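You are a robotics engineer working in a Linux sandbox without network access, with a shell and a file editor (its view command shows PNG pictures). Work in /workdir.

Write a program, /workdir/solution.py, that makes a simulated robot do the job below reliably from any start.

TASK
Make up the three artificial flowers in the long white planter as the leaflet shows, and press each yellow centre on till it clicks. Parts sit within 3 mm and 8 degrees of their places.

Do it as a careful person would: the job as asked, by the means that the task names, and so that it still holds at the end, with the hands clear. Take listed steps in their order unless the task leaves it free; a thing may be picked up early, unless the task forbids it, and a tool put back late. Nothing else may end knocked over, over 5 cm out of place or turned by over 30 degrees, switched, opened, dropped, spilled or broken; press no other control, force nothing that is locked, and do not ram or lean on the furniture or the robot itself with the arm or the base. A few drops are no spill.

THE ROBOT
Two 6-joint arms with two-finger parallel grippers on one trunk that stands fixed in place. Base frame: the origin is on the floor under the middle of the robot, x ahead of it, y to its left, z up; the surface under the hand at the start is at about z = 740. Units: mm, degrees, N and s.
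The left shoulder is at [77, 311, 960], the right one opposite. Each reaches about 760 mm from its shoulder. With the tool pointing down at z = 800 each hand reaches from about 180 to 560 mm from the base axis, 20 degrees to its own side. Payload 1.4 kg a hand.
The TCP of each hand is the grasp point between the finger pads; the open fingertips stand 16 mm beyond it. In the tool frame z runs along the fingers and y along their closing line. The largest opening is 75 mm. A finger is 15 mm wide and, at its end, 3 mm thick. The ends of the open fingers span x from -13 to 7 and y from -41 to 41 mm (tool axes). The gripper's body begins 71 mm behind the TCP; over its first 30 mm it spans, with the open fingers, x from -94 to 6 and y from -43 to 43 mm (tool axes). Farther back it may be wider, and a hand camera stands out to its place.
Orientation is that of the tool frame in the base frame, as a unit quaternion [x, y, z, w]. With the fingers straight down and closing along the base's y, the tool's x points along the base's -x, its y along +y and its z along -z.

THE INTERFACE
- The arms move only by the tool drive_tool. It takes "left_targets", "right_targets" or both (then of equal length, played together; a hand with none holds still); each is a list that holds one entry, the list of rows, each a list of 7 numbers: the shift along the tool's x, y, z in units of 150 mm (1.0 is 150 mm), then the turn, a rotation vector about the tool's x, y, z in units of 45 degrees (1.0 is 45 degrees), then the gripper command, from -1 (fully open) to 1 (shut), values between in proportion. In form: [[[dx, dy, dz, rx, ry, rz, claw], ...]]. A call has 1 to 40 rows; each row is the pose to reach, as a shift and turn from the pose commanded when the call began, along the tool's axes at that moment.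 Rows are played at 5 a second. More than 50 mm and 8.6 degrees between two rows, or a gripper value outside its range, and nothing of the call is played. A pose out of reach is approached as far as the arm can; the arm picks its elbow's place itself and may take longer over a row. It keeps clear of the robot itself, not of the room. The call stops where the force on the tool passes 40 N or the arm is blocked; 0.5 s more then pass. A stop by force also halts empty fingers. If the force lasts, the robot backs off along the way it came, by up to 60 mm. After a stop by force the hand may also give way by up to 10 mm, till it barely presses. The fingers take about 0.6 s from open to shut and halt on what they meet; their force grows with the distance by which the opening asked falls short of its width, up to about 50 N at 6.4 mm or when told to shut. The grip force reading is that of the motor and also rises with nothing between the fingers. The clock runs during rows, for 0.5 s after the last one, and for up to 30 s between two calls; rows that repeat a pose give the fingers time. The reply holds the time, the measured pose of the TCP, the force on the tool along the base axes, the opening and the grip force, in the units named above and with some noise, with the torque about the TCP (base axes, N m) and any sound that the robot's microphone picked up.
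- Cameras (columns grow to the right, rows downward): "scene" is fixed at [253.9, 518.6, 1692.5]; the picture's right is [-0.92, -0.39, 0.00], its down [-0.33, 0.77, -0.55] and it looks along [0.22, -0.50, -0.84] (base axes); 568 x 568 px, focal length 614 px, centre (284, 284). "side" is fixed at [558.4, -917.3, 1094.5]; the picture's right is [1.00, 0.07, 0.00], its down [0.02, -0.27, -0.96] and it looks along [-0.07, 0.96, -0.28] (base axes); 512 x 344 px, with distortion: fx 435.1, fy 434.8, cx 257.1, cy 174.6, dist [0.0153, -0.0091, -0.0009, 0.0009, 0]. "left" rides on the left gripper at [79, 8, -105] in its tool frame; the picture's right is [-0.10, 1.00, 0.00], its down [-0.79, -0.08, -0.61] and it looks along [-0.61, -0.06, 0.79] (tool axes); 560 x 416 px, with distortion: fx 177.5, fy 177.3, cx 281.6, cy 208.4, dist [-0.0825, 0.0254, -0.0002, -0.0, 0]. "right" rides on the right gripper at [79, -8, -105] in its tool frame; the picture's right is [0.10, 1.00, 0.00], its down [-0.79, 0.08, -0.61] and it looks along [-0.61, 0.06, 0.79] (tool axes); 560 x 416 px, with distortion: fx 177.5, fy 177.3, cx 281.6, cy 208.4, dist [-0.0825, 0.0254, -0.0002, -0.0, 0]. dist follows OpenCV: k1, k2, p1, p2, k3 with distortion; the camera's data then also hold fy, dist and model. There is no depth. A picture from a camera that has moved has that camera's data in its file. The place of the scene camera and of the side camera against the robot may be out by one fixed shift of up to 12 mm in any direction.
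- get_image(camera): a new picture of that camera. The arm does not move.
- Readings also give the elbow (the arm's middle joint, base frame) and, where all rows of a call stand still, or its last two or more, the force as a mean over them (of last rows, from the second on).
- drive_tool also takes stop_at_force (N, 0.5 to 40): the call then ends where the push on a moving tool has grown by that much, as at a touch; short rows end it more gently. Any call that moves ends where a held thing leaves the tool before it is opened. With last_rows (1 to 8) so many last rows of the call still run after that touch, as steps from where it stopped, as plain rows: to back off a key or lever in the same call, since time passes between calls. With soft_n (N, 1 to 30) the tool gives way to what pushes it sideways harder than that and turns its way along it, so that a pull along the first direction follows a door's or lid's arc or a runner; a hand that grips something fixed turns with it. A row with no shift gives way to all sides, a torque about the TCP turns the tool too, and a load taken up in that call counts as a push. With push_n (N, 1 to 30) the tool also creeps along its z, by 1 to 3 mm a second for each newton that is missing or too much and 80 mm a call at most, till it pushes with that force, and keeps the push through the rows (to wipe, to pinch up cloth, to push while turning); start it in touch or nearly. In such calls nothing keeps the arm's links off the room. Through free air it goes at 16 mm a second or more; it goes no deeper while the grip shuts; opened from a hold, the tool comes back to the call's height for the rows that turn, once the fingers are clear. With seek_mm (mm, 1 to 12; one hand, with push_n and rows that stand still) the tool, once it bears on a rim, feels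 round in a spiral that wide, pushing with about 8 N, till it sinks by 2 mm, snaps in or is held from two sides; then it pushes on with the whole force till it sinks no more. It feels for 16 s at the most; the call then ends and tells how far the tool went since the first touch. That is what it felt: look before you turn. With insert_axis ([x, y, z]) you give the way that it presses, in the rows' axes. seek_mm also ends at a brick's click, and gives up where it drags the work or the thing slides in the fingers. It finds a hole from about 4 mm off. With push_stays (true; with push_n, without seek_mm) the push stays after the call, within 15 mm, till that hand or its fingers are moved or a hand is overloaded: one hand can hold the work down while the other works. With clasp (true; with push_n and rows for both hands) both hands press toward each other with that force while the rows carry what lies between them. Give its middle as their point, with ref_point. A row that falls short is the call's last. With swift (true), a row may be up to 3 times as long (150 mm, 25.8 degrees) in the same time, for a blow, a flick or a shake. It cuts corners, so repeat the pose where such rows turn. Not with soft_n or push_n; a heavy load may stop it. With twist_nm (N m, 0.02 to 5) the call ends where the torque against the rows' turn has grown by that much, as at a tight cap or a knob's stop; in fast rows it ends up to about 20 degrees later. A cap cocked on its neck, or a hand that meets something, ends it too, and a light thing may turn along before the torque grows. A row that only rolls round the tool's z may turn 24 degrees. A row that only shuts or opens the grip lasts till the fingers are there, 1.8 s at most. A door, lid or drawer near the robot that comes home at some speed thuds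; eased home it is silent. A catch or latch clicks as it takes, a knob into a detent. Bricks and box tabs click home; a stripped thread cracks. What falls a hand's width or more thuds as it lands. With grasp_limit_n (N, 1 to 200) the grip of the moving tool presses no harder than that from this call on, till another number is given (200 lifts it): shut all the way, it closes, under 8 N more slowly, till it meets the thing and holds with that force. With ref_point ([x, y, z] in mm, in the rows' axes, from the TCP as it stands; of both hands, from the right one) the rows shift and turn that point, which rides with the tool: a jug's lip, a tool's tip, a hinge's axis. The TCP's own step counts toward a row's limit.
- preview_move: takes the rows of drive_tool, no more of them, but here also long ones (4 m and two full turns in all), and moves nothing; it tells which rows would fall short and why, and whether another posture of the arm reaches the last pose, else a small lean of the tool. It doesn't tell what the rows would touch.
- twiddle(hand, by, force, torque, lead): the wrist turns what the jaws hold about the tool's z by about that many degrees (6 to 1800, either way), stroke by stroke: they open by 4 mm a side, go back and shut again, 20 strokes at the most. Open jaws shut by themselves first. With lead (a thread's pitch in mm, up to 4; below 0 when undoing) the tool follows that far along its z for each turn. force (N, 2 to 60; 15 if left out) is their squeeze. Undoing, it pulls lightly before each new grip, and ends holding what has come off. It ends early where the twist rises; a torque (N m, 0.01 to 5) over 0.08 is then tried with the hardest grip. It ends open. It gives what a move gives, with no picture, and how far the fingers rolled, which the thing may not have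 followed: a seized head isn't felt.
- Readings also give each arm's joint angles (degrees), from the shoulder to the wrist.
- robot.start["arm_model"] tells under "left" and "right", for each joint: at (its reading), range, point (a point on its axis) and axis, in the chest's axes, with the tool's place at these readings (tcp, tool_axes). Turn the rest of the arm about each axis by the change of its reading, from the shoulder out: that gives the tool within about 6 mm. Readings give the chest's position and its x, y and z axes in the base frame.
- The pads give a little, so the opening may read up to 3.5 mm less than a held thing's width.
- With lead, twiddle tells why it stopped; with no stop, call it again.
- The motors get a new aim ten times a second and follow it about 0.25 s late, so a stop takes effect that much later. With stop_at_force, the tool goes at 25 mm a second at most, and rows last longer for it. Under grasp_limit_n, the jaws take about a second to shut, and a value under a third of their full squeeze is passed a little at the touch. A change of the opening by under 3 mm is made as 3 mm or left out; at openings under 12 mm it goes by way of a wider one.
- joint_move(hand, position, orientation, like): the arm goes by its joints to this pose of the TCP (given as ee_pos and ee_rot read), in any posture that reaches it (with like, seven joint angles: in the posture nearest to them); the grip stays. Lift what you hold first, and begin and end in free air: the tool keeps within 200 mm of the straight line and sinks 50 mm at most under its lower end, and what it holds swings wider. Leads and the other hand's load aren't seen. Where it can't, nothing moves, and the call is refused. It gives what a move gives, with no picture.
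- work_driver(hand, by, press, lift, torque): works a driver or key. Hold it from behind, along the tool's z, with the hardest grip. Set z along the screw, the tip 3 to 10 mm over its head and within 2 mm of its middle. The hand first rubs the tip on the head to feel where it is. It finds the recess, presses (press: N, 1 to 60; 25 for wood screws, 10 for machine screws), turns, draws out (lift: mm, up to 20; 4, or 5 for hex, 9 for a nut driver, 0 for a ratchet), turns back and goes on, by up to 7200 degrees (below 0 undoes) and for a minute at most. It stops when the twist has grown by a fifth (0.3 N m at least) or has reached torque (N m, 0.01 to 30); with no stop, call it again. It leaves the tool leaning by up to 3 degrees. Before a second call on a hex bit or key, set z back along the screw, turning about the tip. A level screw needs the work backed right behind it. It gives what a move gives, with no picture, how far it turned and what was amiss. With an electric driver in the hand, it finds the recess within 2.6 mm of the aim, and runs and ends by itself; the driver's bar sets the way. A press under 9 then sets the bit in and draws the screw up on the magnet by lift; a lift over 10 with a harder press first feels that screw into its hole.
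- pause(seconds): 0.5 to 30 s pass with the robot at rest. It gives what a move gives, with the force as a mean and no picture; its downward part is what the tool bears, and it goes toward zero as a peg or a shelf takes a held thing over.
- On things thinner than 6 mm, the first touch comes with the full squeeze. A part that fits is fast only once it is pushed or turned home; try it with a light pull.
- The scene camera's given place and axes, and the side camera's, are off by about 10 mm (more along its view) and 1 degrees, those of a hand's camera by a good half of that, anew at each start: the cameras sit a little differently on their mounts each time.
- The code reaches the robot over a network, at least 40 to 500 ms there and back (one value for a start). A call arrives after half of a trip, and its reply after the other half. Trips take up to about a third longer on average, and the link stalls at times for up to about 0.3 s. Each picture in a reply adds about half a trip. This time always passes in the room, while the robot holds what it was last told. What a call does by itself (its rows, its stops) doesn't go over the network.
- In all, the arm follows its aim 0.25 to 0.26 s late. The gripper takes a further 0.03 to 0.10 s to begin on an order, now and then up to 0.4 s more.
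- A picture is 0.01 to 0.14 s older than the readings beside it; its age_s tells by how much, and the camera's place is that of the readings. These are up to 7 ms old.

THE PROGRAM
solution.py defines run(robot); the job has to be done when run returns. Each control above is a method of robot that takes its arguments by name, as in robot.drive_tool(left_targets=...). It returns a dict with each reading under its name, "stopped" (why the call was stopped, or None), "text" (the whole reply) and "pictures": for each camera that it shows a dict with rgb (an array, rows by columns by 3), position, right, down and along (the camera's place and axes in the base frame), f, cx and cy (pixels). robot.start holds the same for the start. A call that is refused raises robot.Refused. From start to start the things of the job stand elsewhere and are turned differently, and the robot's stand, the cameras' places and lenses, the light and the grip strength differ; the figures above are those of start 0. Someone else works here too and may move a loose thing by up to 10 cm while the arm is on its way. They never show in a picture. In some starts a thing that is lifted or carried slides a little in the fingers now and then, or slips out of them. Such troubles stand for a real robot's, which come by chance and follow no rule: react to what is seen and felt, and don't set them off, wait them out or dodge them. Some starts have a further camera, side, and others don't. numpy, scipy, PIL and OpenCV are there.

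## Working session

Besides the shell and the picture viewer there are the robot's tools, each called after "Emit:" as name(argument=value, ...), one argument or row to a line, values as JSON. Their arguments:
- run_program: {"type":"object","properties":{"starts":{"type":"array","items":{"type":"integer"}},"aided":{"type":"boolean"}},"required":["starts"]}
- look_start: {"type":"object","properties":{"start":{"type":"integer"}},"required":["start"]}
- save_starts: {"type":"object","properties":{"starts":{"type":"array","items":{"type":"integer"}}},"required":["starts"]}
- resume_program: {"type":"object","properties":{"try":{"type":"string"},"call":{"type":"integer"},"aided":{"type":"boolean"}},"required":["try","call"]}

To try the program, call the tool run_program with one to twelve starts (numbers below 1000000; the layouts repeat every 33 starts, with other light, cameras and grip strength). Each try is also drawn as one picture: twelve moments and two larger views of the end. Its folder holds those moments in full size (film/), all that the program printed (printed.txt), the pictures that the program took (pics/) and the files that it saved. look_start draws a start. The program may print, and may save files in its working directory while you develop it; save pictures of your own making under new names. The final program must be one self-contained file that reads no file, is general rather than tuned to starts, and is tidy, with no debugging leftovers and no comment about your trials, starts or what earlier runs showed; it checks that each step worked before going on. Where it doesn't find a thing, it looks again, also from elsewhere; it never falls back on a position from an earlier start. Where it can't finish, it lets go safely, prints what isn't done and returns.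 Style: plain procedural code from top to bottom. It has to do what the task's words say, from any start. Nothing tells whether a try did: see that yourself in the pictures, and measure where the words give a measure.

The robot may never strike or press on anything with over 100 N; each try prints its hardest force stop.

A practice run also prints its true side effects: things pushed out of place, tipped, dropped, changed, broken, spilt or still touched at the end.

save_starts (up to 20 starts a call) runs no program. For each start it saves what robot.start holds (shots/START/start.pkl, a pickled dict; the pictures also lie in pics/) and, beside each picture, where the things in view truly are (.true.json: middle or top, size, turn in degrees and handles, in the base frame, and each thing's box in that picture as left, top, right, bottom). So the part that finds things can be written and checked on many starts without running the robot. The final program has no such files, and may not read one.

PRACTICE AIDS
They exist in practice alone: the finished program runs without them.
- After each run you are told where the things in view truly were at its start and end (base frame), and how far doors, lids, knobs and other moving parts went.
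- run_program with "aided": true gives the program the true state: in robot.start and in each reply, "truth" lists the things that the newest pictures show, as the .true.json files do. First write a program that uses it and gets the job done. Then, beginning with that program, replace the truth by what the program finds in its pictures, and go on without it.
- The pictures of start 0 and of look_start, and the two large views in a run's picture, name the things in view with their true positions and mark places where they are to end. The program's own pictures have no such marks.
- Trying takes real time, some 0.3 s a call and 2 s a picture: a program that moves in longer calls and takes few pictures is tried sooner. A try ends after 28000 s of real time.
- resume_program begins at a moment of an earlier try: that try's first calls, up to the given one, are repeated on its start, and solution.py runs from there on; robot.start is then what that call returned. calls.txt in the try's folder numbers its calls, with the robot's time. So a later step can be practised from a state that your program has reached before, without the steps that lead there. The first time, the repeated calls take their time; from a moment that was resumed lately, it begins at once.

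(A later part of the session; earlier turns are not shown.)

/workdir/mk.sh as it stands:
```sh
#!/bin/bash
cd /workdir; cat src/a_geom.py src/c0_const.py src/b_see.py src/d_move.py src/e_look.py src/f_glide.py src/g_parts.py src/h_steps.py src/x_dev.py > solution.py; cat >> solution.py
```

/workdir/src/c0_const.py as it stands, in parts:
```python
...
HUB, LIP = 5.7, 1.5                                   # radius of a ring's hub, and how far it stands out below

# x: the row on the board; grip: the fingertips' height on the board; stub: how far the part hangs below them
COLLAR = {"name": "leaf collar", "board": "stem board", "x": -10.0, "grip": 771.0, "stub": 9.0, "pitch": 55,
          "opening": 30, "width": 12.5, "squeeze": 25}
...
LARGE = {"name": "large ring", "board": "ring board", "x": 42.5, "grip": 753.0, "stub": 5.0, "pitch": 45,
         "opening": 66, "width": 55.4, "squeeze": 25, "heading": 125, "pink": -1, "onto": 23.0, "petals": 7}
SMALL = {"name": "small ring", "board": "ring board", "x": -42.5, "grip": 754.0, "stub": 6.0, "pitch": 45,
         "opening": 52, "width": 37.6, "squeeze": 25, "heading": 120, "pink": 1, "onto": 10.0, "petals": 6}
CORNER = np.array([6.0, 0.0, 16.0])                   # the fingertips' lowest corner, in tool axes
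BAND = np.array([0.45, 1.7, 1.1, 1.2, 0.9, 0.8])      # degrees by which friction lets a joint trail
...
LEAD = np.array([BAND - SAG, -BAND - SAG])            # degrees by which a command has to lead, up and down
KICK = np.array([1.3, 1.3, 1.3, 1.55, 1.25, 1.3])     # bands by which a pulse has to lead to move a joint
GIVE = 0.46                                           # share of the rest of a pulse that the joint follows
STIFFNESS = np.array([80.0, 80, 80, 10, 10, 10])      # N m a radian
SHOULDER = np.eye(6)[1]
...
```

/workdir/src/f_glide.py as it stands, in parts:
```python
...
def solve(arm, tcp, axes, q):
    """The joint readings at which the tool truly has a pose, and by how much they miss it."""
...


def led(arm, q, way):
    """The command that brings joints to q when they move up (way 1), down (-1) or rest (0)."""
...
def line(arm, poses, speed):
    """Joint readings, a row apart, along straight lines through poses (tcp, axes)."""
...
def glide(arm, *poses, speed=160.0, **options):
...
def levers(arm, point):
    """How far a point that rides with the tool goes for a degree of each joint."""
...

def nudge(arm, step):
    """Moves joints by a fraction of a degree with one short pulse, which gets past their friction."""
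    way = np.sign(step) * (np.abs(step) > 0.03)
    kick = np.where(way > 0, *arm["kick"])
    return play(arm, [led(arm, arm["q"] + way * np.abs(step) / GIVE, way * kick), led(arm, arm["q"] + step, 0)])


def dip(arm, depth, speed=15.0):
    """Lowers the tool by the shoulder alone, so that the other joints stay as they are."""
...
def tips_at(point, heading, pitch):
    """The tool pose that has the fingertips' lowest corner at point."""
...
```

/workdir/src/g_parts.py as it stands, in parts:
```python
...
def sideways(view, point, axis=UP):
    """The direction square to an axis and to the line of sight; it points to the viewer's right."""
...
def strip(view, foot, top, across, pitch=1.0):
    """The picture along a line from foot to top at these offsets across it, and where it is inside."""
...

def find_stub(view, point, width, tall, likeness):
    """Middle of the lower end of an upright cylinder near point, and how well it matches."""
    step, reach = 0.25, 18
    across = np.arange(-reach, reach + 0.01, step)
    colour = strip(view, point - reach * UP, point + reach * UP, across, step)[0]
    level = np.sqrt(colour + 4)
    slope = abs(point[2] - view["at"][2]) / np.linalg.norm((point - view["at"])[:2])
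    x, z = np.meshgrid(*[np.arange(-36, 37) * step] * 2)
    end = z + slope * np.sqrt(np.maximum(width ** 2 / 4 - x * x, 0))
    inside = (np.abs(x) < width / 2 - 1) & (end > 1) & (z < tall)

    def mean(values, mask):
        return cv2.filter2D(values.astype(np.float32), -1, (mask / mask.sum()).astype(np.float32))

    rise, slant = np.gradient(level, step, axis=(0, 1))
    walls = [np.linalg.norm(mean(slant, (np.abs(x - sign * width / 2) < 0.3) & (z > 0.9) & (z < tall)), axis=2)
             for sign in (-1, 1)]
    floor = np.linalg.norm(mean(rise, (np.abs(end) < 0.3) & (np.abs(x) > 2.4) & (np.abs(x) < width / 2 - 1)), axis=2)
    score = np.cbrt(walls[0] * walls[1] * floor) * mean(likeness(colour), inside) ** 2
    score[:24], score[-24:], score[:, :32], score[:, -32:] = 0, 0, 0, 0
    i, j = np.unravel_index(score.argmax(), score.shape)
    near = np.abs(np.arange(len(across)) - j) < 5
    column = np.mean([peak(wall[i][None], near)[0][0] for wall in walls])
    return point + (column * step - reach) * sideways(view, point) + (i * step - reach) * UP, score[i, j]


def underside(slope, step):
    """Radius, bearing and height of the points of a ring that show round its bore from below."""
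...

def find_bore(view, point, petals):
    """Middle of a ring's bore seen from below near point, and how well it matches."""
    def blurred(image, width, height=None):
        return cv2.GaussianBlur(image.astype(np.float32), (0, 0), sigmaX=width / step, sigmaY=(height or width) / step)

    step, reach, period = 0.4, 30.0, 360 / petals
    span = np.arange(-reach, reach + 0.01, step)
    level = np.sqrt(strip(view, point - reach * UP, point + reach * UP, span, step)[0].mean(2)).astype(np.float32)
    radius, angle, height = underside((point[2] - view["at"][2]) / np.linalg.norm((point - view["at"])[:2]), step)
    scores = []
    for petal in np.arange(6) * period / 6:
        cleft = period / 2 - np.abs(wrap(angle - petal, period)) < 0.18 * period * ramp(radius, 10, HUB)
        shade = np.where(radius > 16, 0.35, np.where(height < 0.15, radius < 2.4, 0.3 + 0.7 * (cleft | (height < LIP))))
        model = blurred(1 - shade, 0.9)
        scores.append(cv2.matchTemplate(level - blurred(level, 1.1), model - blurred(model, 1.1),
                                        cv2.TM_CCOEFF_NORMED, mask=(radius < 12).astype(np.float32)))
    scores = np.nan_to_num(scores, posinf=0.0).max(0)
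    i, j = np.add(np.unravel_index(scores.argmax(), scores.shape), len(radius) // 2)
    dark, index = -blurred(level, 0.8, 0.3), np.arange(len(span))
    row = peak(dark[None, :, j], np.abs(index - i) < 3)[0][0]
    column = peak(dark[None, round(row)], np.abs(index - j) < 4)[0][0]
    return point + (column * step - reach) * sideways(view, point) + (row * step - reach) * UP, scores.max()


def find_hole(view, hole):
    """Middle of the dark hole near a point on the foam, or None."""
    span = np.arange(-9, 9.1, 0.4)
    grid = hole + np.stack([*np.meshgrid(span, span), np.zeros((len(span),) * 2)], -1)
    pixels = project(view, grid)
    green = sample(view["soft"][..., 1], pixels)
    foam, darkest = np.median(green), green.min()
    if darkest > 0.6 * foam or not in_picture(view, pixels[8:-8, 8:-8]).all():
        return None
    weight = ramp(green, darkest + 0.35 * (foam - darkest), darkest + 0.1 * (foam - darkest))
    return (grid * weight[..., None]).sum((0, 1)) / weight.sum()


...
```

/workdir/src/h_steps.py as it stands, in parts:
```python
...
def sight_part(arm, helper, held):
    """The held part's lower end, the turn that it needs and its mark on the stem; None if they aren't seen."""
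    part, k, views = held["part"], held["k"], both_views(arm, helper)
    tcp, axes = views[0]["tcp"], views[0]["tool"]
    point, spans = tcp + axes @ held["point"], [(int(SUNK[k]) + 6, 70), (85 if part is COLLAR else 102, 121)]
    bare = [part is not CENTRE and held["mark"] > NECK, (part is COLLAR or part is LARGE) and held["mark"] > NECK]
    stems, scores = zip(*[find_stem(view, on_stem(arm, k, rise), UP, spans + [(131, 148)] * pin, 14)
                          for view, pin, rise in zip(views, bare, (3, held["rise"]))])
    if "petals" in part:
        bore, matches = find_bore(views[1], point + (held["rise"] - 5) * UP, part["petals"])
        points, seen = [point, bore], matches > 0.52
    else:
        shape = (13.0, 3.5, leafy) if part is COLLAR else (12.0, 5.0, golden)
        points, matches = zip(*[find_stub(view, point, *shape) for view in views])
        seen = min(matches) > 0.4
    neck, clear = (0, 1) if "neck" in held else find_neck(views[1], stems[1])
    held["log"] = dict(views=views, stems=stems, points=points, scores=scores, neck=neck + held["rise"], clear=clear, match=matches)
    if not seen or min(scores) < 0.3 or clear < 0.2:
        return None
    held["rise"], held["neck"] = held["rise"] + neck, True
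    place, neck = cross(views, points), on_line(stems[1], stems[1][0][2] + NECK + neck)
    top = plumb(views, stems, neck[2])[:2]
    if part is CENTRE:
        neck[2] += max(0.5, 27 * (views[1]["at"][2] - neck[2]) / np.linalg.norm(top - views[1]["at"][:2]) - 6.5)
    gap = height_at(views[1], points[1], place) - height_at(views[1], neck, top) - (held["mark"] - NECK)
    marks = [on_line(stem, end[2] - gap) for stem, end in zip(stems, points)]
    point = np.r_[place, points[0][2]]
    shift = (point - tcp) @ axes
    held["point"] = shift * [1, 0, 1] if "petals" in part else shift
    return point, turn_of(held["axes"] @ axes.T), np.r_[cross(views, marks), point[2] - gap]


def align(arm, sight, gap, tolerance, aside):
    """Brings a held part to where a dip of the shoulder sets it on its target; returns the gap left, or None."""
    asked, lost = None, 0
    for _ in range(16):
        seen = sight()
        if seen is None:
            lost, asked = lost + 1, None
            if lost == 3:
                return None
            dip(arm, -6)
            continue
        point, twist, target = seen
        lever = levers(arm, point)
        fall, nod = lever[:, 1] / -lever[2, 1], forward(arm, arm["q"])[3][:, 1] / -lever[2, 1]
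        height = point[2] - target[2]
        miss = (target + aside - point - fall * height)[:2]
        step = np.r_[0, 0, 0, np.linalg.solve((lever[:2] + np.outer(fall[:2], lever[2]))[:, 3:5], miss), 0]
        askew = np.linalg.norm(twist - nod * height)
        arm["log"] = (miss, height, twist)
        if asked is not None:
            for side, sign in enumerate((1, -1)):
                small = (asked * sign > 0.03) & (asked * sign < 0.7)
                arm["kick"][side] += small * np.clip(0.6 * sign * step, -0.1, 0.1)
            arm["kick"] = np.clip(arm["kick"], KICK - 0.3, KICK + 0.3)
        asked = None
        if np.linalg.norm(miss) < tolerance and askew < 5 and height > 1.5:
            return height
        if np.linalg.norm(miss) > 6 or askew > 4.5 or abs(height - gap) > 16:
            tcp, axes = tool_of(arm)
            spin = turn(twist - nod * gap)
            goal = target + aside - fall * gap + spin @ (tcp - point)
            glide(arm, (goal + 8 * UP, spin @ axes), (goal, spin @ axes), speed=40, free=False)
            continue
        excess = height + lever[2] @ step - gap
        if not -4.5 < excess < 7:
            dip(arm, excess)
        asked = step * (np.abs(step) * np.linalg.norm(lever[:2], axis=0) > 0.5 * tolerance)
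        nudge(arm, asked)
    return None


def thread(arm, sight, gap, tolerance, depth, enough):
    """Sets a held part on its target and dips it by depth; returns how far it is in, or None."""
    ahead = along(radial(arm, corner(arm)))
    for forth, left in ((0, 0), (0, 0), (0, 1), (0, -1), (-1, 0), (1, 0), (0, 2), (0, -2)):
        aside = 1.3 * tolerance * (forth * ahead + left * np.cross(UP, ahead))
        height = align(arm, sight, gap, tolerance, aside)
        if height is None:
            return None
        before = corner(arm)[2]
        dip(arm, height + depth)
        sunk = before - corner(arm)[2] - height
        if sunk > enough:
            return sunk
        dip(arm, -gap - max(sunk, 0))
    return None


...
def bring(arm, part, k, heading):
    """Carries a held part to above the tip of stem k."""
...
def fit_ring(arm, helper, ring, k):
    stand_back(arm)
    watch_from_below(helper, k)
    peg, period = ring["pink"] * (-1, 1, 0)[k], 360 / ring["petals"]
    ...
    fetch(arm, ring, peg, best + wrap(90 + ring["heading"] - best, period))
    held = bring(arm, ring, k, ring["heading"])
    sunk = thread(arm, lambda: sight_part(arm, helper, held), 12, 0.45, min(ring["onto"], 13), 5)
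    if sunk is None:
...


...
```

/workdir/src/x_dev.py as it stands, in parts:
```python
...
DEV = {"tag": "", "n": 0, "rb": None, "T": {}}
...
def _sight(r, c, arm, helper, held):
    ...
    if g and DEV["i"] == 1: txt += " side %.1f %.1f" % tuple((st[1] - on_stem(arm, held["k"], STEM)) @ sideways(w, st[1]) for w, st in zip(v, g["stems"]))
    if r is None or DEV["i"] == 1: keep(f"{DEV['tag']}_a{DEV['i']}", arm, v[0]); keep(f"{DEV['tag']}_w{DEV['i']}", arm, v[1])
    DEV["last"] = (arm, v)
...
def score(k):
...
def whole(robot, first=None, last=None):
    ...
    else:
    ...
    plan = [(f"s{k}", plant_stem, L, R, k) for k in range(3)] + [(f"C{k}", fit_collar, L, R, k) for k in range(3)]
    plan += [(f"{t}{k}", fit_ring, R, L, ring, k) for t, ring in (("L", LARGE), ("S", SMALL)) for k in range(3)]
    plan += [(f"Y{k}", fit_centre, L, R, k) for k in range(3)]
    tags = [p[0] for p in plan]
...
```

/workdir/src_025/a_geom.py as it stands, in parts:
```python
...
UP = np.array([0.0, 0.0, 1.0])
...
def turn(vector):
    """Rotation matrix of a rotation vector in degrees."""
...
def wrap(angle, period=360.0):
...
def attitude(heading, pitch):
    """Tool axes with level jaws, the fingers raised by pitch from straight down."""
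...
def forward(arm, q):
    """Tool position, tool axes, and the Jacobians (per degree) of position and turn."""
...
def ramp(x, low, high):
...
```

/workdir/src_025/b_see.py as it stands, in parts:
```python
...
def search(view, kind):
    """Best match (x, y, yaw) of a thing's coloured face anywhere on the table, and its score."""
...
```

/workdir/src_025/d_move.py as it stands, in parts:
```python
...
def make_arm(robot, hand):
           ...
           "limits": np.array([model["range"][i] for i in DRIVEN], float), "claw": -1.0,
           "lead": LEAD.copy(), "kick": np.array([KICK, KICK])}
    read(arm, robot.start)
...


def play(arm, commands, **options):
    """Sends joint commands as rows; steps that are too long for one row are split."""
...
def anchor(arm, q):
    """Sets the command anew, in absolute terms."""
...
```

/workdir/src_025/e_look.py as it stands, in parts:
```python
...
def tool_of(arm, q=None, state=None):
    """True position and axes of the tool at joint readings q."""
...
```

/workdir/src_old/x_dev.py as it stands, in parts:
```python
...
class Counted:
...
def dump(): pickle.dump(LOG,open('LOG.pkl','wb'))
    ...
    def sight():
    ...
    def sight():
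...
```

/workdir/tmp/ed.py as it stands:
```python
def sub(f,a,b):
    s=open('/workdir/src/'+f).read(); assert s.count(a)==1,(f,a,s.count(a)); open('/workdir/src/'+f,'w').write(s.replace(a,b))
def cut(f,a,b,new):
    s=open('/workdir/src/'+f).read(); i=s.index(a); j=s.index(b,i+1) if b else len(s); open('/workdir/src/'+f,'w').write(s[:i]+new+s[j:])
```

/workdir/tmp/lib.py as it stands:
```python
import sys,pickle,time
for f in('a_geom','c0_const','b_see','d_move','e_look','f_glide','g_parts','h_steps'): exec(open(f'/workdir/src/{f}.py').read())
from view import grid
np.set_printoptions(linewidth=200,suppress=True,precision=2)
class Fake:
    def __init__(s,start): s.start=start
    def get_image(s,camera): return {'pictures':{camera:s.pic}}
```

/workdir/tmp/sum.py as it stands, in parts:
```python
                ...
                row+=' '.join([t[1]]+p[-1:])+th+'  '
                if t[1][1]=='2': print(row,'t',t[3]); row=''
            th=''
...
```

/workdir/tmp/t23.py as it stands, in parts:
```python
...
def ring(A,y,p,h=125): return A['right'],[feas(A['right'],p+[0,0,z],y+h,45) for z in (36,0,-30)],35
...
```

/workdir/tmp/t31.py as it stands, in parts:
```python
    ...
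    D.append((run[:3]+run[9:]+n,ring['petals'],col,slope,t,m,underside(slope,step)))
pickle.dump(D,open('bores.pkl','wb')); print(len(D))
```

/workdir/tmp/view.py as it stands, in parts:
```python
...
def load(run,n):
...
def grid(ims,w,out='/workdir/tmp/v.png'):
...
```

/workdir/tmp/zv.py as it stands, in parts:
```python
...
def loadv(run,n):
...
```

View /workdir/tmp/v.png

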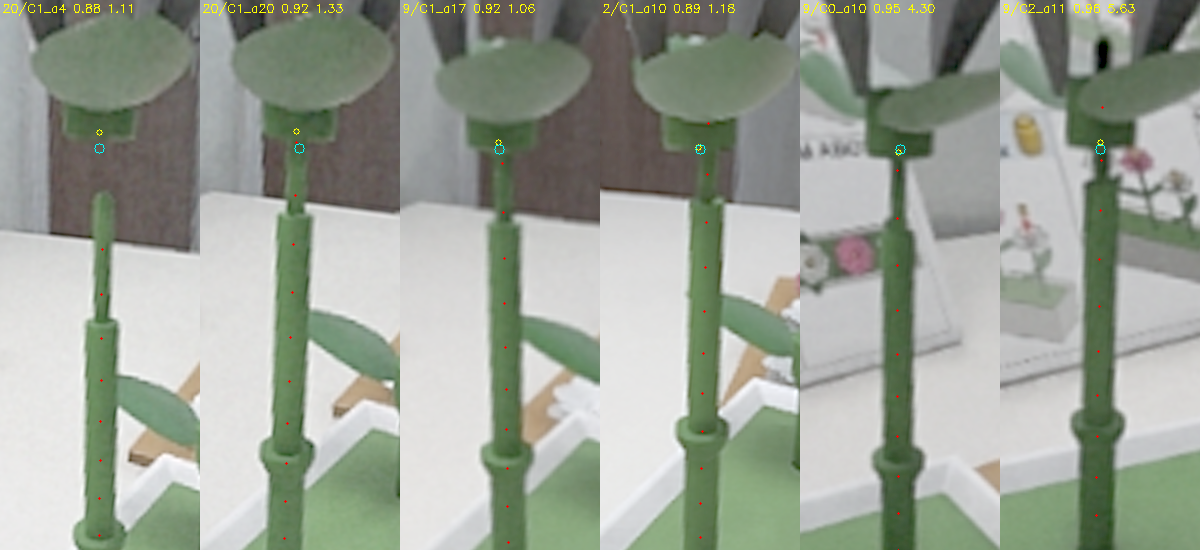

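```bash
cd /workdir && ./mk.sh <<'E'
def run(robot):
    sys.stdout = open("out.txt", "w", buffering=1)
    rng = np.random.default_rng(1); log = []
    for hand, h, p in (("left", -20, 55), ("right", 30, 45)):
        arm = make_arm(robot, hand); s = arm["side"]
        anchor(arm, solve(arm, [340, s * 300, 990], attitude(0, 10), arm["q"])[0])
        glide(arm, tips_at(np.array([520, s * 60, 960.]), h, p)); home = arm["q"].copy()
        for i in range(130):
            q = arm["q"].copy(); way = np.zeros(6); e = np.zeros(6)
            for j in (3, 4):
                way[j] = np.sign(rng.normal() * 1.5 + home[j] - q[j]); e[j] = rng.uniform(0, 1) ** 1.7 * (3.5 if i < 90 else 1.5)
            peak = led(arm, q + way * e, way); mode = 0 if i < 90 else 1
            play(arm, [peak] * (1, 3)[mode] + [led(arm, q + way * e * (0.5, 1)[mode], 0)])
            log.append((hand, mode, q, way, e, peak, arm["q"].copy(), arm["lead"].copy()))
        glide(arm, (np.array([340, s * 300, 990.]), attitude(0, 10)))
    pickle.dump(log, open("log.pkl", "wb"))
E
```

```text
(no output)
```

Emit:
run_program(
  starts=[1,9,20,2,12,27],
  aided=true,
)

```text
start 1: the program ran to its end; ended at 330 s after 266 calls; force stops 0; side effects: none; picture: runs/031_start1/film.png
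truly, at the start (base frame, mm): flower planter middle [546.0, -64.0, 770.0], turned -92.0 degrees; flower stem middle [611.0, 405.0, 819.0], turned 99.0 degrees; leaf collar middle [541.0, 394.0, 772.0], turned 9.0 degrees; large petal ring middle [585.0, -323.0, 756.0], turned 87.0 degrees; small petal ring middle [495.0, -389.0, 757.0], turned 87.0 degrees; flower stem middle [621.0, 335.0, 819.0], turned 99.0 degrees; leaf collar middle [552.0, 324.0, 772.0], turned 9.0 degrees; large petal ring middle [580.0, -393.0, 756.0], turned 87.0 degrees; small petal ring middle [504.0, -249.0, 757.0], turned 87.0 degrees; flower stem middle [632.0, 266.0, 819.0], turned 99.0 degrees; leaf collar middle [563.0, 255.0, 772.0], turned 9.0 degrees; large petal ring middle [589.0, -253.0, 756.0], turned 87.0 degrees; small petal ring middle [500.0, -319.0, 757.0], turned 87.0 degrees; flower centre middle [474.0, 383.0, 770.0], turned 99.0 degrees; flower centre middle [485.0, 314.0, 770.0], turned 99.0 degrees; flower centre middle [496.0, 245.0, 770.0], turned 99.0 degrees
truly, at the end (base frame, mm): flower planter middle [546.0, -64.0, 770.0], turned -92.0 degrees; flower stem middle [611.0, 405.0, 819.0], turned 99.0 degrees; leaf collar middle [541.0, 394.0, 772.0], turned 9.0 degrees; large petal ring middle [585.0, -323.0, 756.0], turned 87.0 degrees; small petal ring middle [495.0, -389.0, 757.0], turned 87.0 degrees; flower stem middle [621.0, 335.0, 819.0], turned 99.0 degrees; leaf collar middle [552.0, 324.0, 772.0], turned 9.0 degrees; large petal ring middle [580.0, -393.0, 756.0], turned 87.0 degrees; small petal ring middle [504.0, -249.0, 757.0], turned 87.0 degrees; flower stem middle [632.0, 266.0, 819.0], turned 99.0 degrees; leaf collar middle [563.0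, 255.0, 772.0], turned 9.0 degrees; large petal ring middle [589.0, -253.0, 756.0], turned 87.0 degrees; small petal ring middle [500.0, -319.0, 757.0], turned 87.0 degrees; flower centre middle [474.0, 383.0, 770.0], turned 99.0 degrees; flower centre middle [485.0, 314.0, 770.0], turned 99.0 degrees; flower centre middle [496.0, 245.0, 770.0], turned 99.0 degrees

start 9: the program ran to its end; ended at 347 s after 266 calls; force stops 0; side effects: none; picture: runs/031_start9/film.png
truly, at the start (base frame, mm): flower planter middle [520.0, -57.0, 770.0], turned -92.0 degrees; flower stem middle [623.0, 348.0, 819.0], turned 79.0 degrees; leaf collar middle [554.0, 361.0, 772.0], turned -11.0 degrees; large petal ring middle [576.0, -317.0, 756.0], turned 93.0 degrees; small petal ring middle [494.0, -391.0, 757.0], turned 93.0 degrees; flower stem middle [610.0, 279.0, 819.0], turned 79.0 degrees; leaf collar middle [541.0, 292.0, 772.0], turned -11.0 degrees; large petal ring middle [579.0, -387.0, 756.0], turned 93.0 degrees; small petal ring middle [488.0, -251.0, 757.0], turned 93.0 degrees; flower stem middle [597.0, 211.0, 819.0], turned 79.0 degrees; leaf collar middle [528.0, 223.0, 772.0], turned -11.0 degrees; large petal ring middle [573.0, -247.0, 756.0], turned 93.0 degrees; small petal ring middle [491.0, -321.0, 757.0], turned 93.0 degrees; flower centre middle [488.0, 374.0, 770.0], turned 79.0 degrees; flower centre middle [475.0, 305.0, 770.0], turned 79.0 degrees; flower centre middle [461.0, 236.0, 770.0], turned 79.0 degrees
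truly, at the end (base frame, mm): flower planter middle [520.0, -57.0, 770.0], turned -92.0 degrees; flower stem middle [623.0, 348.0, 819.0], turned 79.0 degrees; leaf collar middle [554.0, 361.0, 772.0], turned -11.0 degrees; large petal ring middle [576.0, -317.0, 756.0], turned 93.0 degrees; small petal ring middle [494.0, -391.0, 757.0], turned 93.0 degrees; flower stem middle [610.0, 279.0, 819.0], turned 79.0 degrees; leaf collar middle [541.0, 292.0, 772.0], turned -11.0 degrees; large petal ring middle [579.0, -387.0, 756.0], turned 93.0 degrees; small petal ring middle [488.0, -251.0, 757.0], turned 93.0 degrees; flower stem middle [597.0, 211.0, 819.0], turned 79.0 degrees; leaf collar middle [528.0, 223.0, 772.0], turned -11.0 degrees; large petal ring middle [573.0, -247.0, 756.0], turned 93.0 degrees; small petal ring middle [491.0, -321.0, 757.0], turned 93.0 degrees; flower centre middle [488.0, 374.0, 770.0], turned 79.0 degrees; flower centre middle [475.0, 305.0, 770.0], turned 79.0 degrees; flower centre middle [461.0, 236.0, 770.0], turned 79.0 degrees

start 20: the program ran to its end; ended at 308 s after 266 calls; force stops 0; side effects: none; picture: runs/031_start20/film.png
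truly, at the start (base frame, mm): flower planter middle [546.0, -31.0, 770.0], turned -97.0 degrees; flower stem middle [628.0, 342.0, 819.0], turned 94.0 degrees; leaf collar middle [558.0, 337.0, 772.0], turned 4.0 degrees; large petal ring middle [569.0, -319.0, 756.0], turned 89.0 degrees; small petal ring middle [483.0, -389.0, 757.0], turned 89.0 degrees; flower stem middle [633.0, 272.0, 819.0], turned 94.0 degrees; leaf collar middle [563.0, 267.0, 772.0], turned 4.0 degrees; large petal ring middle [568.0, -389.0, 756.0], turned 89.0 degrees; small petal ring middle [484.0, -249.0, 757.0], turned 89.0 degrees; flower stem middle [637.0, 202.0, 819.0], turned 94.0 degrees; leaf collar middle [567.0, 198.0, 772.0], turned 4.0 degrees; large petal ring middle [569.0, -249.0, 756.0], turned 89.0 degrees; small petal ring middle [484.0, -319.0, 757.0], turned 89.0 degrees; flower centre middle [490.0, 333.0, 770.0], turned 94.0 degrees; flower centre middle [495.0, 263.0, 770.0], turned 94.0 degrees; flower centre middle [499.0, 193.0, 770.0], turned 94.0 degrees
truly, at the end (base frame, mm): flower planter middle [546.0, -31.0, 770.0], turned -97.0 degrees; flower stem middle [628.0, 342.0, 819.0], turned 94.0 degrees; leaf collar middle [558.0, 337.0, 772.0], turned 4.0 degrees; large petal ring middle [569.0, -319.0, 756.0], turned 89.0 degrees; small petal ring middle [483.0, -389.0, 757.0], turned 89.0 degrees; flower stem middle [633.0, 272.0, 819.0], turned 94.0 degrees; leaf collar middle [563.0, 267.0, 772.0], turned 4.0 degrees; large petal ring middle [568.0, -389.0, 756.0], turned 89.0 degrees; small petal ring middle [484.0, -249.0, 757.0], turned 89.0 degrees; flower stem middle [637.0, 202.0, 819.0], turned 94.0 degrees; leaf collar middle [567.0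, 198.0, 772.0], turned 4.0 degrees; large petal ring middle [569.0, -249.0, 756.0], turned 89.0 degrees; small petal ring middle [484.0, -319.0, 757.0], turned 89.0 degrees; flower centre middle [490.0, 333.0, 770.0], turned 94.0 degrees; flower centre middle [495.0, 263.0, 770.0], turned 94.0 degrees; flower centre middle [499.0, 193.0, 770.0], turned 94.0 degrees

start 2: the program ran to its end; ended at 342 s after 266 calls; force stops 0; side effects: none; picture: runs/031_start2/film.png
truly, at the start (base frame, mm): flower planter middle [533.0, -47.0, 770.0], turned -100.0 degrees; flower stem middle [608.0, 382.0, 819.0], turned 113.0 degrees; leaf collar middle [543.0, 354.0, 772.0], turned 23.0 degrees; large petal ring middle [549.0, -321.0, 756.0], turned 96.0 degrees; small petal ring middle [472.0, -400.0, 757.0], turned 96.0 degrees; flower stem middle [635.0, 317.0, 819.0], turned 113.0 degrees; leaf collar middle [570.0, 290.0, 772.0], turned 23.0 degrees; large petal ring middle [556.0, -391.0, 756.0], turned 96.0 degrees; small petal ring middle [458.0, -261.0, 757.0], turned 96.0 degrees; flower stem middle [662.0, 252.0, 819.0], turned 113.0 degrees; leaf collar middle [597.0, 225.0, 772.0], turned 23.0 degrees; large petal ring middle [542.0, -251.0, 756.0], turned 96.0 degrees; small petal ring middle [465.0, -330.0, 757.0], turned 96.0 degrees; flower centre middle [480.0, 328.0, 770.0], turned 113.0 degrees; flower centre middle [508.0, 263.0, 770.0], turned 113.0 degrees; flower centre middle [535.0, 199.0, 770.0], turned 113.0 degrees
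truly, at the end (base frame, mm): flower planter middle [533.0, -47.0, 770.0], turned -100.0 degrees; flower stem middle [608.0, 382.0, 819.0], turned 113.0 degrees; leaf collar middle [543.0, 354.0, 772.0], turned 23.0 degrees; large petal ring middle [549.0, -321.0, 756.0], turned 96.0 degrees; small petal ring middle [472.0, -400.0, 757.0], turned 96.0 degrees; flower stem middle [635.0, 317.0, 819.0], turned 113.0 degrees; leaf collar middle [570.0, 290.0, 772.0], turned 23.0 degrees; large petal ring middle [556.0, -391.0, 756.0], turned 96.0 degrees; small petal ring middle [458.0, -261.0, 757.0], turned 96.0 degrees; flower stem middle [662.0, 252.0, 819.0], turned 113.0 degrees; leaf collar middle [597.0, 225.0, 772.0], turned 23.0 degrees; large petal ring middle [542.0, -251.0, 756.0], turned 96.0 degrees; small petal ring middle [465.0, -330.0, 757.0], turned 96.0 degrees; flower centre middle [480.0, 328.0, 770.0], turned 113.0 degrees; flower centre middle [508.0, 263.0, 770.0], turned 113.0 degrees; flower centre middle [535.0, 199.0, 770.0], turned 113.0 degrees

start 12: the program ran to its end; ended at 308 s after 266 calls; force stops 0; side effects: none; picture: runs/031_start12/film.png
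truly, at the start (base frame, mm): flower planter middle [536.0, -59.0, 770.0], turned -84.0 degrees; flower stem middle [622.0, 322.0, 819.0], turned 68.0 degrees; leaf collar middle [557.0, 349.0, 772.0], turned -22.0 degrees; large petal ring middle [585.0, -309.0, 756.0], turned 90.0 degrees; small petal ring middle [500.0, -380.0, 757.0], turned 90.0 degrees; flower stem middle [595.0, 258.0, 819.0], turned 68.0 degrees; leaf collar middle [531.0, 284.0, 772.0], turned -22.0 degrees; large petal ring middle [585.0, -379.0, 756.0], turned 90.0 degrees; small petal ring middle [500.0, -240.0, 757.0], turned 90.0 degrees; flower stem middle [569.0, 193.0, 819.0], turned 68.0 degrees; leaf collar middle [504.0, 219.0, 772.0], turned -22.0 degrees; large petal ring middle [585.0, -239.0, 756.0], turned 90.0 degrees; small petal ring middle [500.0, -310.0, 757.0], turned 90.0 degrees; flower centre middle [494.0, 375.0, 770.0], turned 68.0 degrees; flower centre middle [468.0, 310.0, 770.0], turned 68.0 degrees; flower centre middle [441.0, 245.0, 770.0], turned 68.0 degrees
truly, at the end (base frame, mm): flower planter middle [536.0, -59.0, 770.0], turned -84.0 degrees; flower stem middle [622.0, 322.0, 819.0], turned 68.0 degrees; leaf collar middle [557.0, 349.0, 772.0], turned -22.0 degrees; large petal ring middle [585.0, -309.0, 756.0], turned 90.0 degrees; small petal ring middle [500.0, -380.0, 757.0], turned 90.0 degrees; flower stem middle [595.0, 258.0, 819.0], turned 68.0 degrees; leaf collar middle [531.0, 284.0, 772.0], turned -22.0 degrees; large petal ring middle [585.0, -379.0, 756.0], turned 90.0 degrees; small petal ring middle [500.0, -240.0, 757.0], turned 90.0 degrees; flower stem middle [569.0, 193.0, 819.0], turned 68.0 degrees; leaf collar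 middle [504.0, 219.0, 772.0], turned -22.0 degrees; large petal ring middle [585.0, -239.0, 756.0], turned 90.0 degrees; small petal ring middle [500.0, -310.0, 757.0], turned 90.0 degrees; flower centre middle [494.0, 375.0, 770.0], turned 68.0 degrees; flower centre middle [468.0, 310.0, 770.0], turned 68.0 degrees; flower centre middle [441.0, 245.0, 770.0], turned 68.0 degrees

start 27: the program ran to its end; ended at 329 s after 266 calls; force stops 0; side effects: none; picture: runs/031_start27/film.png
truly, at the start (base frame, mm): flower planter middle [552.0, -33.0, 770.0], turned -92.0 degrees; flower stem middle [616.0, 388.0, 819.0], turned 111.0 degrees; leaf collar middle [550.0, 362.0, 772.0], turned 21.0 degrees; large petal ring middle [577.0, -319.0, 756.0], turned 94.0 degrees; small petal ring middle [497.0, -395.0, 757.0], turned 94.0 degrees; flower stem middle [641.0, 322.0, 819.0], turned 111.0 degrees; leaf collar middle [576.0, 297.0, 772.0], turned 21.0 degrees; large petal ring middle [582.0, -388.0, 756.0], turned 94.0 degrees; small petal ring middle [488.0, -255.0, 757.0], turned 94.0 degrees; flower stem middle [666.0, 257.0, 819.0], turned 111.0 degrees; leaf collar middle [601.0, 232.0, 772.0], turned 21.0 degrees; large petal ring middle [573.0, -249.0, 756.0], turned 94.0 degrees; small petal ring middle [493.0, -325.0, 757.0], turned 94.0 degrees; flower centre middle [487.0, 338.0, 770.0], turned 111.0 degrees; flower centre middle [512.0, 273.0, 770.0], turned 111.0 degrees; flower centre middle [537.0, 207.0, 770.0], turned 111.0 degrees
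truly, at the end (base frame, mm): flower planter middle [552.0, -33.0, 770.0], turned -92.0 degrees; flower stem middle [616.0, 388.0, 819.0], turned 111.0 degrees; leaf collar middle [550.0, 362.0, 772.0], turned 21.0 degrees; large petal ring middle [577.0, -319.0, 756.0], turned 94.0 degrees; small petal ring middle [497.0, -395.0, 757.0], turned 94.0 degrees; flower stem middle [641.0, 322.0, 819.0], turned 111.0 degrees; leaf collar middle [576.0, 297.0, 772.0], turned 21.0 degrees; large petal ring middle [582.0, -388.0, 756.0], turned 94.0 degrees; small petal ring middle [488.0, -255.0, 757.0], turned 94.0 degrees; flower stem middle [666.0, 257.0, 819.0], turned 111.0 degrees; leaf collar middle [601.0, 232.0, 772.0], turned 21.0 degrees; large petal ring middle [573.0, -249.0, 756.0], turned 94.0 degrees; small petal ring middle [493.0, -325.0, 757.0], turned 94.0 degrees; flower centre middle [487.0, 338.0, 770.0], turned 111.0 degrees; flower centre middle [512.0, 273.0, 770.0], turned 111.0 degrees; flower centre middle [537.0, 207.0, 770.0], turned 111.0 degrees
```

```bash
cd /workdir/tmp && cat > t36.py <<'E'
from lib import *
import glob
import matplotlib; matplotlib.use('Agg'); import matplotlib.pyplot as plt
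E
python -c "import matplotlib" 2>&1; cat > t36.py <<'E'
from lib import *
import glob
ims=[]
cols=[(255,0,0),(0,160,0),(0,0,255),(0,180,180),(200,0,200),(0,0,0)]
for mode in (0,1):
 for j in (3,4):
  for sg in (1,-1):
    im=np.full((450,300,3),255,'u1'); X=(80 if mode==0 else 180); Y=(110 if mode==0 else 200)
    for v in np.arange(0,4,.5): cv2.line(im,(int(v*X)+5,0),(int(v*X)+5,450),(225,)*3); cv2.line(im,(0,int(420-v*Y)),(300,int(420-v*Y)),(225,)*3)
    for c,f in zip(cols,sorted(glob.glob('/workdir/runs/031*/log.pkl'))):
        for hand,m,q,way,e,peak,q1,lead in pickle.load(open(f,'rb')):
            if m!=mode or way[j]!=sg: continue
            ex=(peak[j]-(q[j]+LEAD[0 if sg>0 else 1][j]))*sg
            cv2.circle(im,(int(ex*X)+5,int(420-(q1[j]-q[j])*sg*Y)),2,c,-1 if hand=='left' else 1)
    cv2.putText(im,f'mode{mode} j{j} {sg}',(5,15),0,.5,(0,0,0)); ims.append(im)
grid(ims,4)
E
python t36.py
```

```text
Traceback (most recent call last):
  File "<string>", line 1, in <module>
    import matplotlib
ModuleNotFoundError: No module named 'matplotlib'
```

View /workdir/tmp/v.png

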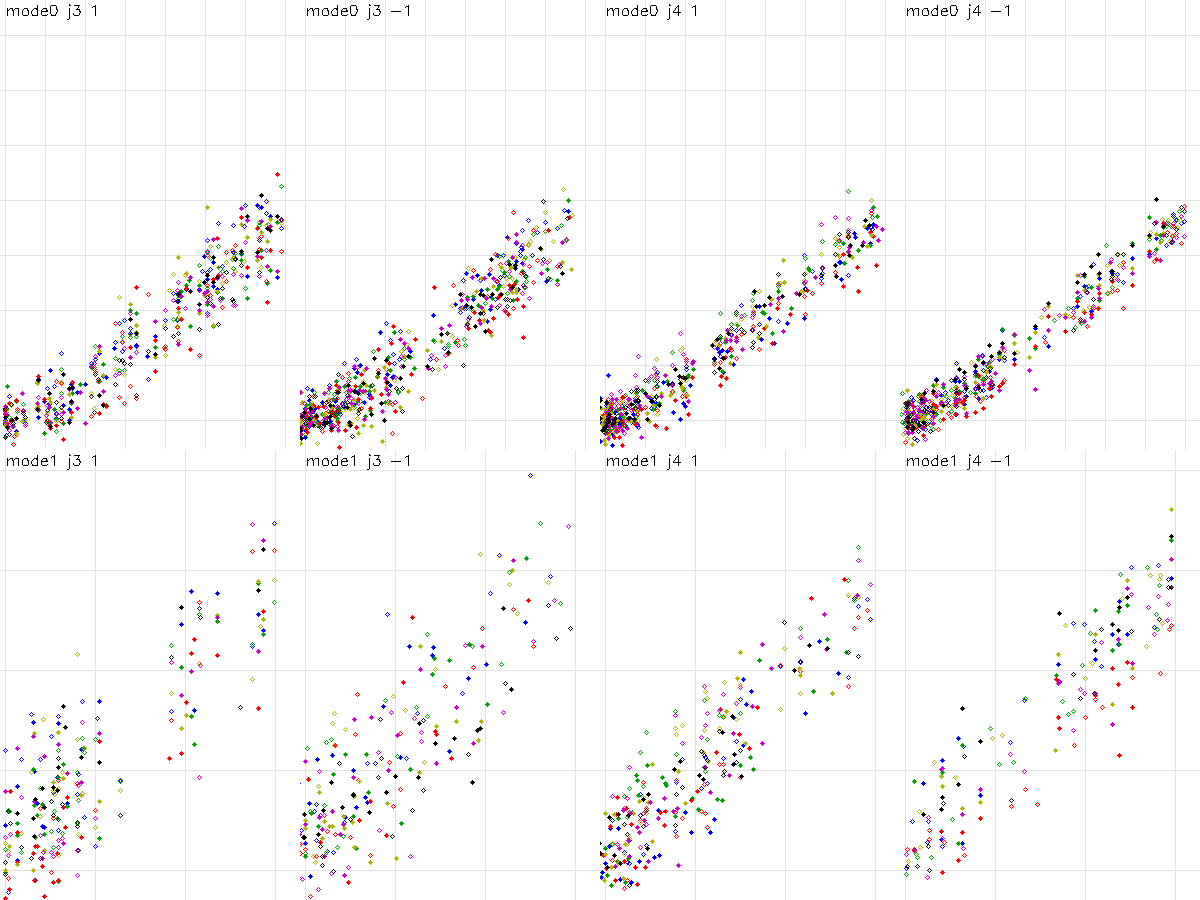

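```bash
cd /workdir/tmp && cat > t37.py <<'E'
from lib import *
import glob
from scipy.optimize import least_squares
for s,t in ((9,'Y0'),(9,'C1'),(9,'L1'),(1,'end'),(2,'L2'),(27,'L1'),(12,'S1')):
    n,A=pickle.load(open(f'/workdir/runs/030_start{s}/ck_{t}.pkl','rb'))
    for a in A: print(s,t,a['hand'][0],(a['lead']-LEAD)[:,[1,3,4]].ravel(),(a['kick']-KICK)[:,3:5].ravel())
for j in (3,4):
  for sg in (1,-1):
    R=[]
    for i,f in enumerate(sorted(glob.glob('/workdir/runs/031*/log.pkl'))):
        for hand,m,q,way,e,peak,q1,lead in pickle.load(open(f,'rb')):
            if m==0 and way[j]==sg: R.append((2*i+(hand=='right'),(peak[j]-(q[j]+LEAD[0 if sg>0 else 1][j]))*sg,(q1[j]-q[j])*sg))
    R=np.array(R)
    def f(p,e): x=np.maximum(e-p[0],0); return (np.sqrt(p[1]**2+4*p[2]*x)-p[1])**2/(4*p[2]**2)
    r=least_squares(lambda p:f(p,R[:,1])-R[:,2],[0,1,1]); res=r.fun
    print(j,sg,'e=%.2f+%.2f sqrt(s)+%.2f s'%tuple(r.x),res.std().round(2),np.array([-res[(R[:,0]==i)&(R[:,1]>.6)].mean() for i in range(12)]))
E
python t37.py
```

```text
9 Y0 l [-0.31  0.    0.    0.38  0.13  0.29] [ 0.03  0.08  0.29 -0.13]
9 Y0 r [-0.14  0.15  0.03  0.6   0.1  -0.02] [-0.11 -0.04 -0.11  0.07]
9 C1 l [0.02 0.01 0.1  0.17 0.28 0.08] [-0.   -0.12 -0.06 -0.15]
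9 C1 r [-0.25  0.   -0.05  0.18  0.08  0.02] [0. 0. 0. 0.]
9 L1 l [-0.13  0.    0.    0.38  0.25  0.15] [ 0.03  0.08  0.29 -0.13]
9 L1 r [-0.09  0.05 -0.06  0.45 -0.1   0.03] [-0.06  0.   -0.09  0.11]
1 end l [ 0.12 -0.15  0.    0.    0.07  0.  ] [-0.29 -0.09 -0.3  -0.02]
1 end r [-0.08  0.    0.    0.    0.27  0.02] [0. 0. 0. 0.]
2 L2 l [-0.02  0.05  0.02  0.41 -0.12 -0.09] [ 0.17  0.1  -0.2   0.16]
2 L2 r [-0.03  0.17  0.09  0.52  0.22 -0.12] [0.   0.   0.01 0.03]
27 L1 l [-0.05 -0.06 -0.13  0.37 -0.   -0.1 ] [ 0.21  0.22 -0.23  0.02]
27 L1 r [ 0.05  0.08 -0.12  0.25 -0.06  0.03] [ 0.07 -0.02  0.1  -0.1 ]
12 S1 l [-0.14 -0.03 -0.01  0.43 -0.18  0.06] [-0.11  0.13  0.15 -0.11]
12 S1 r [-0.06 -0.01 -0.13  0.49  0.18  0.14] [-0.3  -0.    0.03  0.22]
3 1 e=0.16+0.76 sqrt(s)+1.26 s 0.2 [ 0.01  0.13 -0.06  0.07 -0.06 -0.08  0.05  0.04 -0.02 -0.02  0.04 -0.12]
3 -1 e=-0.07+1.06 sqrt(s)+1.13 s 0.18 [ 0.09  0.15 -0.   -0.03 -0.07  0.01 -0.1   0.09  0.05 -0.08 -0.01 -0.1 ]
4 1 e=0.01+0.70 sqrt(s)+1.37 s 0.14 [-0.12  0.01 -0.02  0.14 -0.19 -0.08 -0.02  0.11 -0.03  0.15  0.01  0.03]
4 -1 e=-0.06+0.83 sqrt(s)+1.31 s 0.12 [ 0.02 -0.    0.05  0.01 -0.12 -0.11  0.03  0.02 -0.05  0.03  0.15 -0.  ]
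```

```bash
cd /workdir/tmp && cp -r ../src ../src_030 && cat > e1.py <<'E'
from ed import *
# bore
cut('g_parts.py','def find_bore','def find_hole','''def find_bore(view, point, petals):
    """Middle of a ring's bore seen from below near point, and how well it matches."""
    def blurred(image, width, height=None):
        return cv2.GaussianBlur(image.astype(np.float32), (0, 0), sigmaX=width / step, sigmaY=(height or width) / step)

    def dark_marks(image):
        marks = cv2.morphologyEx(image, cv2.MORPH_BLACKHAT, cv2.getStructuringElement(cv2.MORPH_ELLIPSE, (13, 13)))
        return marks - blurred(marks, 1.1)

    step, reach, period = 0.4, 30.0, 360 / petals
    span = np.arange(-reach, reach + 0.01, step)
    colour = strip(view, point - reach * UP, point + reach * UP, span, step)[0].astype(np.float32)
    marks = dark_marks(np.sqrt(colour.mean(2)))
    radius, angle, height = underside((point[2] - view["at"][2]) / np.linalg.norm((point - view["at"])[:2]), step)
    scores = []
    for petal in np.arange(6) * period / 6:
        cleft = period / 2 - np.abs(wrap(angle - petal, period)) < 0.18 * period * ramp(radius, 10, HUB)
        shade = np.where(radius > 16, 0.35, np.where(height < 0.15, radius < 2.4, 0.3 + 0.7 * (cleft | (height < LIP))))
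        scores.append(cv2.matchTemplate(marks, dark_marks(blurred(1 - shade, 0.9)), cv2.TM_CCOEFF_NORMED,
                                        mask=(radius < 12).astype(np.float32)))
    scores = np.nan_to_num(scores, posinf=0.0).max(0)
    i, j = np.add(np.unravel_index(scores.argmax(), scores.shape), len(radius) // 2)
    dark, index = -blurred(np.sqrt(colour[..., 1]), 0.8, 0.3), np.arange(len(span))
    row = peak(dark[None, :, j], np.abs(index - i) < 3)[0][0]
    column = peak(dark[None, round(row)], np.abs(index - j) < 4)[0][0]
    return point + (column * step - reach) * sideways(view, point) + (row * step - reach) * UP, scores.max()


''')
sub('g_parts.py','def find_stub(view, point, width, tall, likeness):\n    """Middle of the lower end of an upright cylinder near point, and how well it matches."""',
 'def find_stub(view, point, slack, width, tall, likeness):\n    """Middle of an upright cylinder\'s lower end, at most slack beside point, and how well it matches."""')
sub('g_parts.py','score[:24], score[-24:], score[:, :32], score[:, -32:] = 0, 0, 0, 0','score[:24], score[-24:], score[:, np.abs(across) > slack] = 0, 0, 0')
sub('h_steps.py','[find_stub(view, point, *shape) for view in views]','[find_stub(view, point, slack, *shape) for view, slack in zip(views, (1.6, 10))]')
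sub('h_steps.py','''    shift = (point - tcp) @ axes
    held["point"] = shift * [1, 0, 1] if "petals" in part else shift
''','''    held["point"] = (point - tcp) @ axes * [1, 0, 1]
''')
sub('h_steps.py','matches > 0.52','matches > 0.5')
sub('h_steps.py','clear < 0.2','clear < 0.12')
# nudge
cut('f_glide.py','def nudge','def dip','''def nudge(arm, step):
    """Moves joints by a fraction of a degree with one short pulse, which gets past their friction."""
    pulse = BAND + np.where(step > 0, *arm["kick"]) + 0.72 * np.sqrt(np.abs(step)) + 1.05 * np.abs(step)
    return play(arm, [led(arm, arm["q"], 0) + np.sign(step) * pulse, led(arm, arm["q"] + step, 0)])


''')
cut('c0_const.py','KICK =','STIFFNESS','')
sub('d_move.py','"kick": np.array([KICK, KICK])','"kick": np.zeros((2, 6))')
cut('h_steps.py','def align','def thread','''def align(arm, sight, gap, tolerance, aside):
    """Brings a held part to where a dip of the shoulder sets it on its target; returns the gap left, or None."""
    asked, lost = np.zeros(6), 0
    for count in range(20):
        seen = sight()
        if seen is None:
            lost, asked = lost + 1, np.zeros(6)
            if lost == 4:
                return None
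            dip(arm, -6)
            continue
        point, twist, target = seen
        lever = levers(arm, point)
        fall, nod = lever[:, 1] / -lever[2, 1], forward(arm, arm["q"])[3][:, 1] / -lever[2, 1]
        height = point[2] - target[2]
        miss = (target + aside - point - fall * height)[:2]
        step = np.r_[0, 0, 0, np.linalg.solve((lever[:2] + np.outer(fall[:2], lever[2]))[:, 3:5], miss), 0]
        askew = np.linalg.norm(twist - nod * height)
        for side, sign in enumerate((1, -1)):
            arm["kick"][side] += (asked * sign > 0) * np.clip(0.5 * sign * (step - 0.15 * asked), -0.12, 0.08)
        arm["kick"], asked = np.clip(arm["kick"], -0.5, 0.5), np.zeros(6)
        if np.linalg.norm(miss) < tolerance * (1 + 0.1 * max(count - 4, 0)) and askew < 5 and height > 1.5:
            return height
        if np.linalg.norm(miss) > 6 or askew > 4.5 or abs(height - gap) > 16:
            tcp, axes = tool_of(arm)
            spin = turn(twist - nod * gap)
            goal = target + aside - fall * gap + spin @ (tcp - point)
            glide(arm, (goal + 8 * UP, spin @ axes), (goal, spin @ axes), speed=40, free=False)
            continue
        excess = height + lever[2] @ step - gap
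        if not -4.5 < excess < 7:
            dip(arm, excess)
        asked = step * (np.abs(step) * np.linalg.norm(lever[:2], axis=0) > 0.5 * tolerance)
        nudge(arm, asked)
    return None


''')
sub('c0_const.py','"width": 55.4, "squeeze": 25, "heading": 125,','"width": 55.4, "squeeze": 25, "heading": 127,')
sub('h_steps.py','''    held = bring(arm, ring, k, ring["heading"])
    sunk = thread(arm, lambda: sight_part(arm, helper, held), 12,''','''    rolled = 3.6 * max(WIDEST - arm["width"], 0) if ring is LARGE else 0
    held = bring(arm, ring, k, ring["heading"] - rolled)
    sunk = thread(arm, lambda: sight_part(arm, helper, held), 13,''')
sub('c0_const.py','\n# x: the row','WIDEST = 56.0                                         # a large ring that is held narrower has rolled in the fingers\n\n# x: the row')
sub('x_dev.py','''for t, ring in (("L", LARGE), ("S", SMALL)) for k in range(3)]''','''for t, ring in (("L", LARGE), ("S", SMALL)) for k in (0, 2, 1)]''')
sub('x_dev.py','''(f"Y{k}", fit_centre, L, R, k) for k in range(3)]''','''(f"Y{k}", fit_centre, L, R, k) for k in (0, 2, 1)]''')
sub('x_dev.py','''    if r is None or DEV["i"] == 1: keep''','''    if r is None or DEV["i"] in (1, 9): keep''')
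E
python e1.py && sed -i "s/if t\[1\]\[1\]=='2': print/if t[1] in ('s2','C2','L1','S1'): print/" sum.py && cat > t38.py <<'E'
from zv import *
import re
for f in sorted(glob.glob('/workdir/runs/030*/[LS]?_w*.pkl')):
    run,n=f.split('/')[-2:]; n=n[:-4]
    if not re.search(r'_w\d',n): continue
    w,a=loadv(run+'/',n),loadv(run+'/',n.replace('_w','_a')); ring=LARGE if n[0]=='L' else SMALL
    p=a['tcp']+a['tool']@CORNER-ring['stub']*UP+4*UP
    b,m=find_bore(w,p,ring['petals']); d=b-p; t=np.array([d@sideways(w,p),d[2]])
    old=[x for x in D if x[0]==run[:3]+run[9:]+n][0] if (D:=globals().get('D') or pickle.load(open('bores.pkl','rb'))) else 0
    if n[:2]=='S1' or np.abs(t-old[4]).max()>.25: print(run[4:],n,'%.2f'%m,t,t-old[4])
E
python t38.py
```

```text
start12 S1_w1 0.74 [-2.09  0.71] [0.07 0.15]
start12 S1_w3 0.66 [-1.68  0.21] [0.   0.15]
start12 S1_w4 0.72 [-0.99  0.11] [0.07 0.22]
start2 S1_w1 0.68 [-1.55  5.68] [0.22 0.05]
start2 S1_w2 0.54 [-0.77  5.64] [ 3.12 -5.38]
start2 S1_w3 0.61 [-1.31  5.77] [0.69 6.57]
start2 S1_w5 0.66 [-0.82  5.86] [0.11 0.01]
start27 S1_w1 0.72 [-2.7   3.84] [-0.08  0.16]
start27 S1_w2 0.55 [-3.37  3.62] [-0.09  0.26]
start27 S1_w3 0.59 [-3.52  4.51] [-0.99  3.71]
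start27 S1_w4 0.72 [-3.3   5.01] [-0.05  0.23]
start31 S1_w1 0.68 [-2.19  3.45] [0.01 0.08]
start31 S1_w3 0.56 [-0.92  3.16] [-5.96  2.14]
start31 S1_w4 0.68 [-1.72  2.98] [-6.64  2.5 ]
start5 S1_w1 0.74 [-1.27 -3.28] [-0.16  0.08]
start5 S1_w2 0.68 [-1.44 -2.68] [0.17 0.15]
start5 S1_w3 0.69 [-1.28 -2.89] [-0.11  0.17]
start5 S1_w4 0.72 [-2.3  -2.81] [0.07 0.13]
start9 S1_w1 0.73 [-5.77 -5.06] [0.05 0.12]
start9 S1_w2 0.69 [-5.38 -5.08] [-0.12  0.12]
start9 S1_w3 0.71 [-5.44 -4.46] [-0.11  0.12]
start9 S1_w5 0.71 [-5.76 -4.69] [0.1  0.03]
```

```bash
cd /workdir && ./mk.sh <<'E'
def run(robot): whole(robot)
E
python -c "import solution"; nproc
```

```text
2
```

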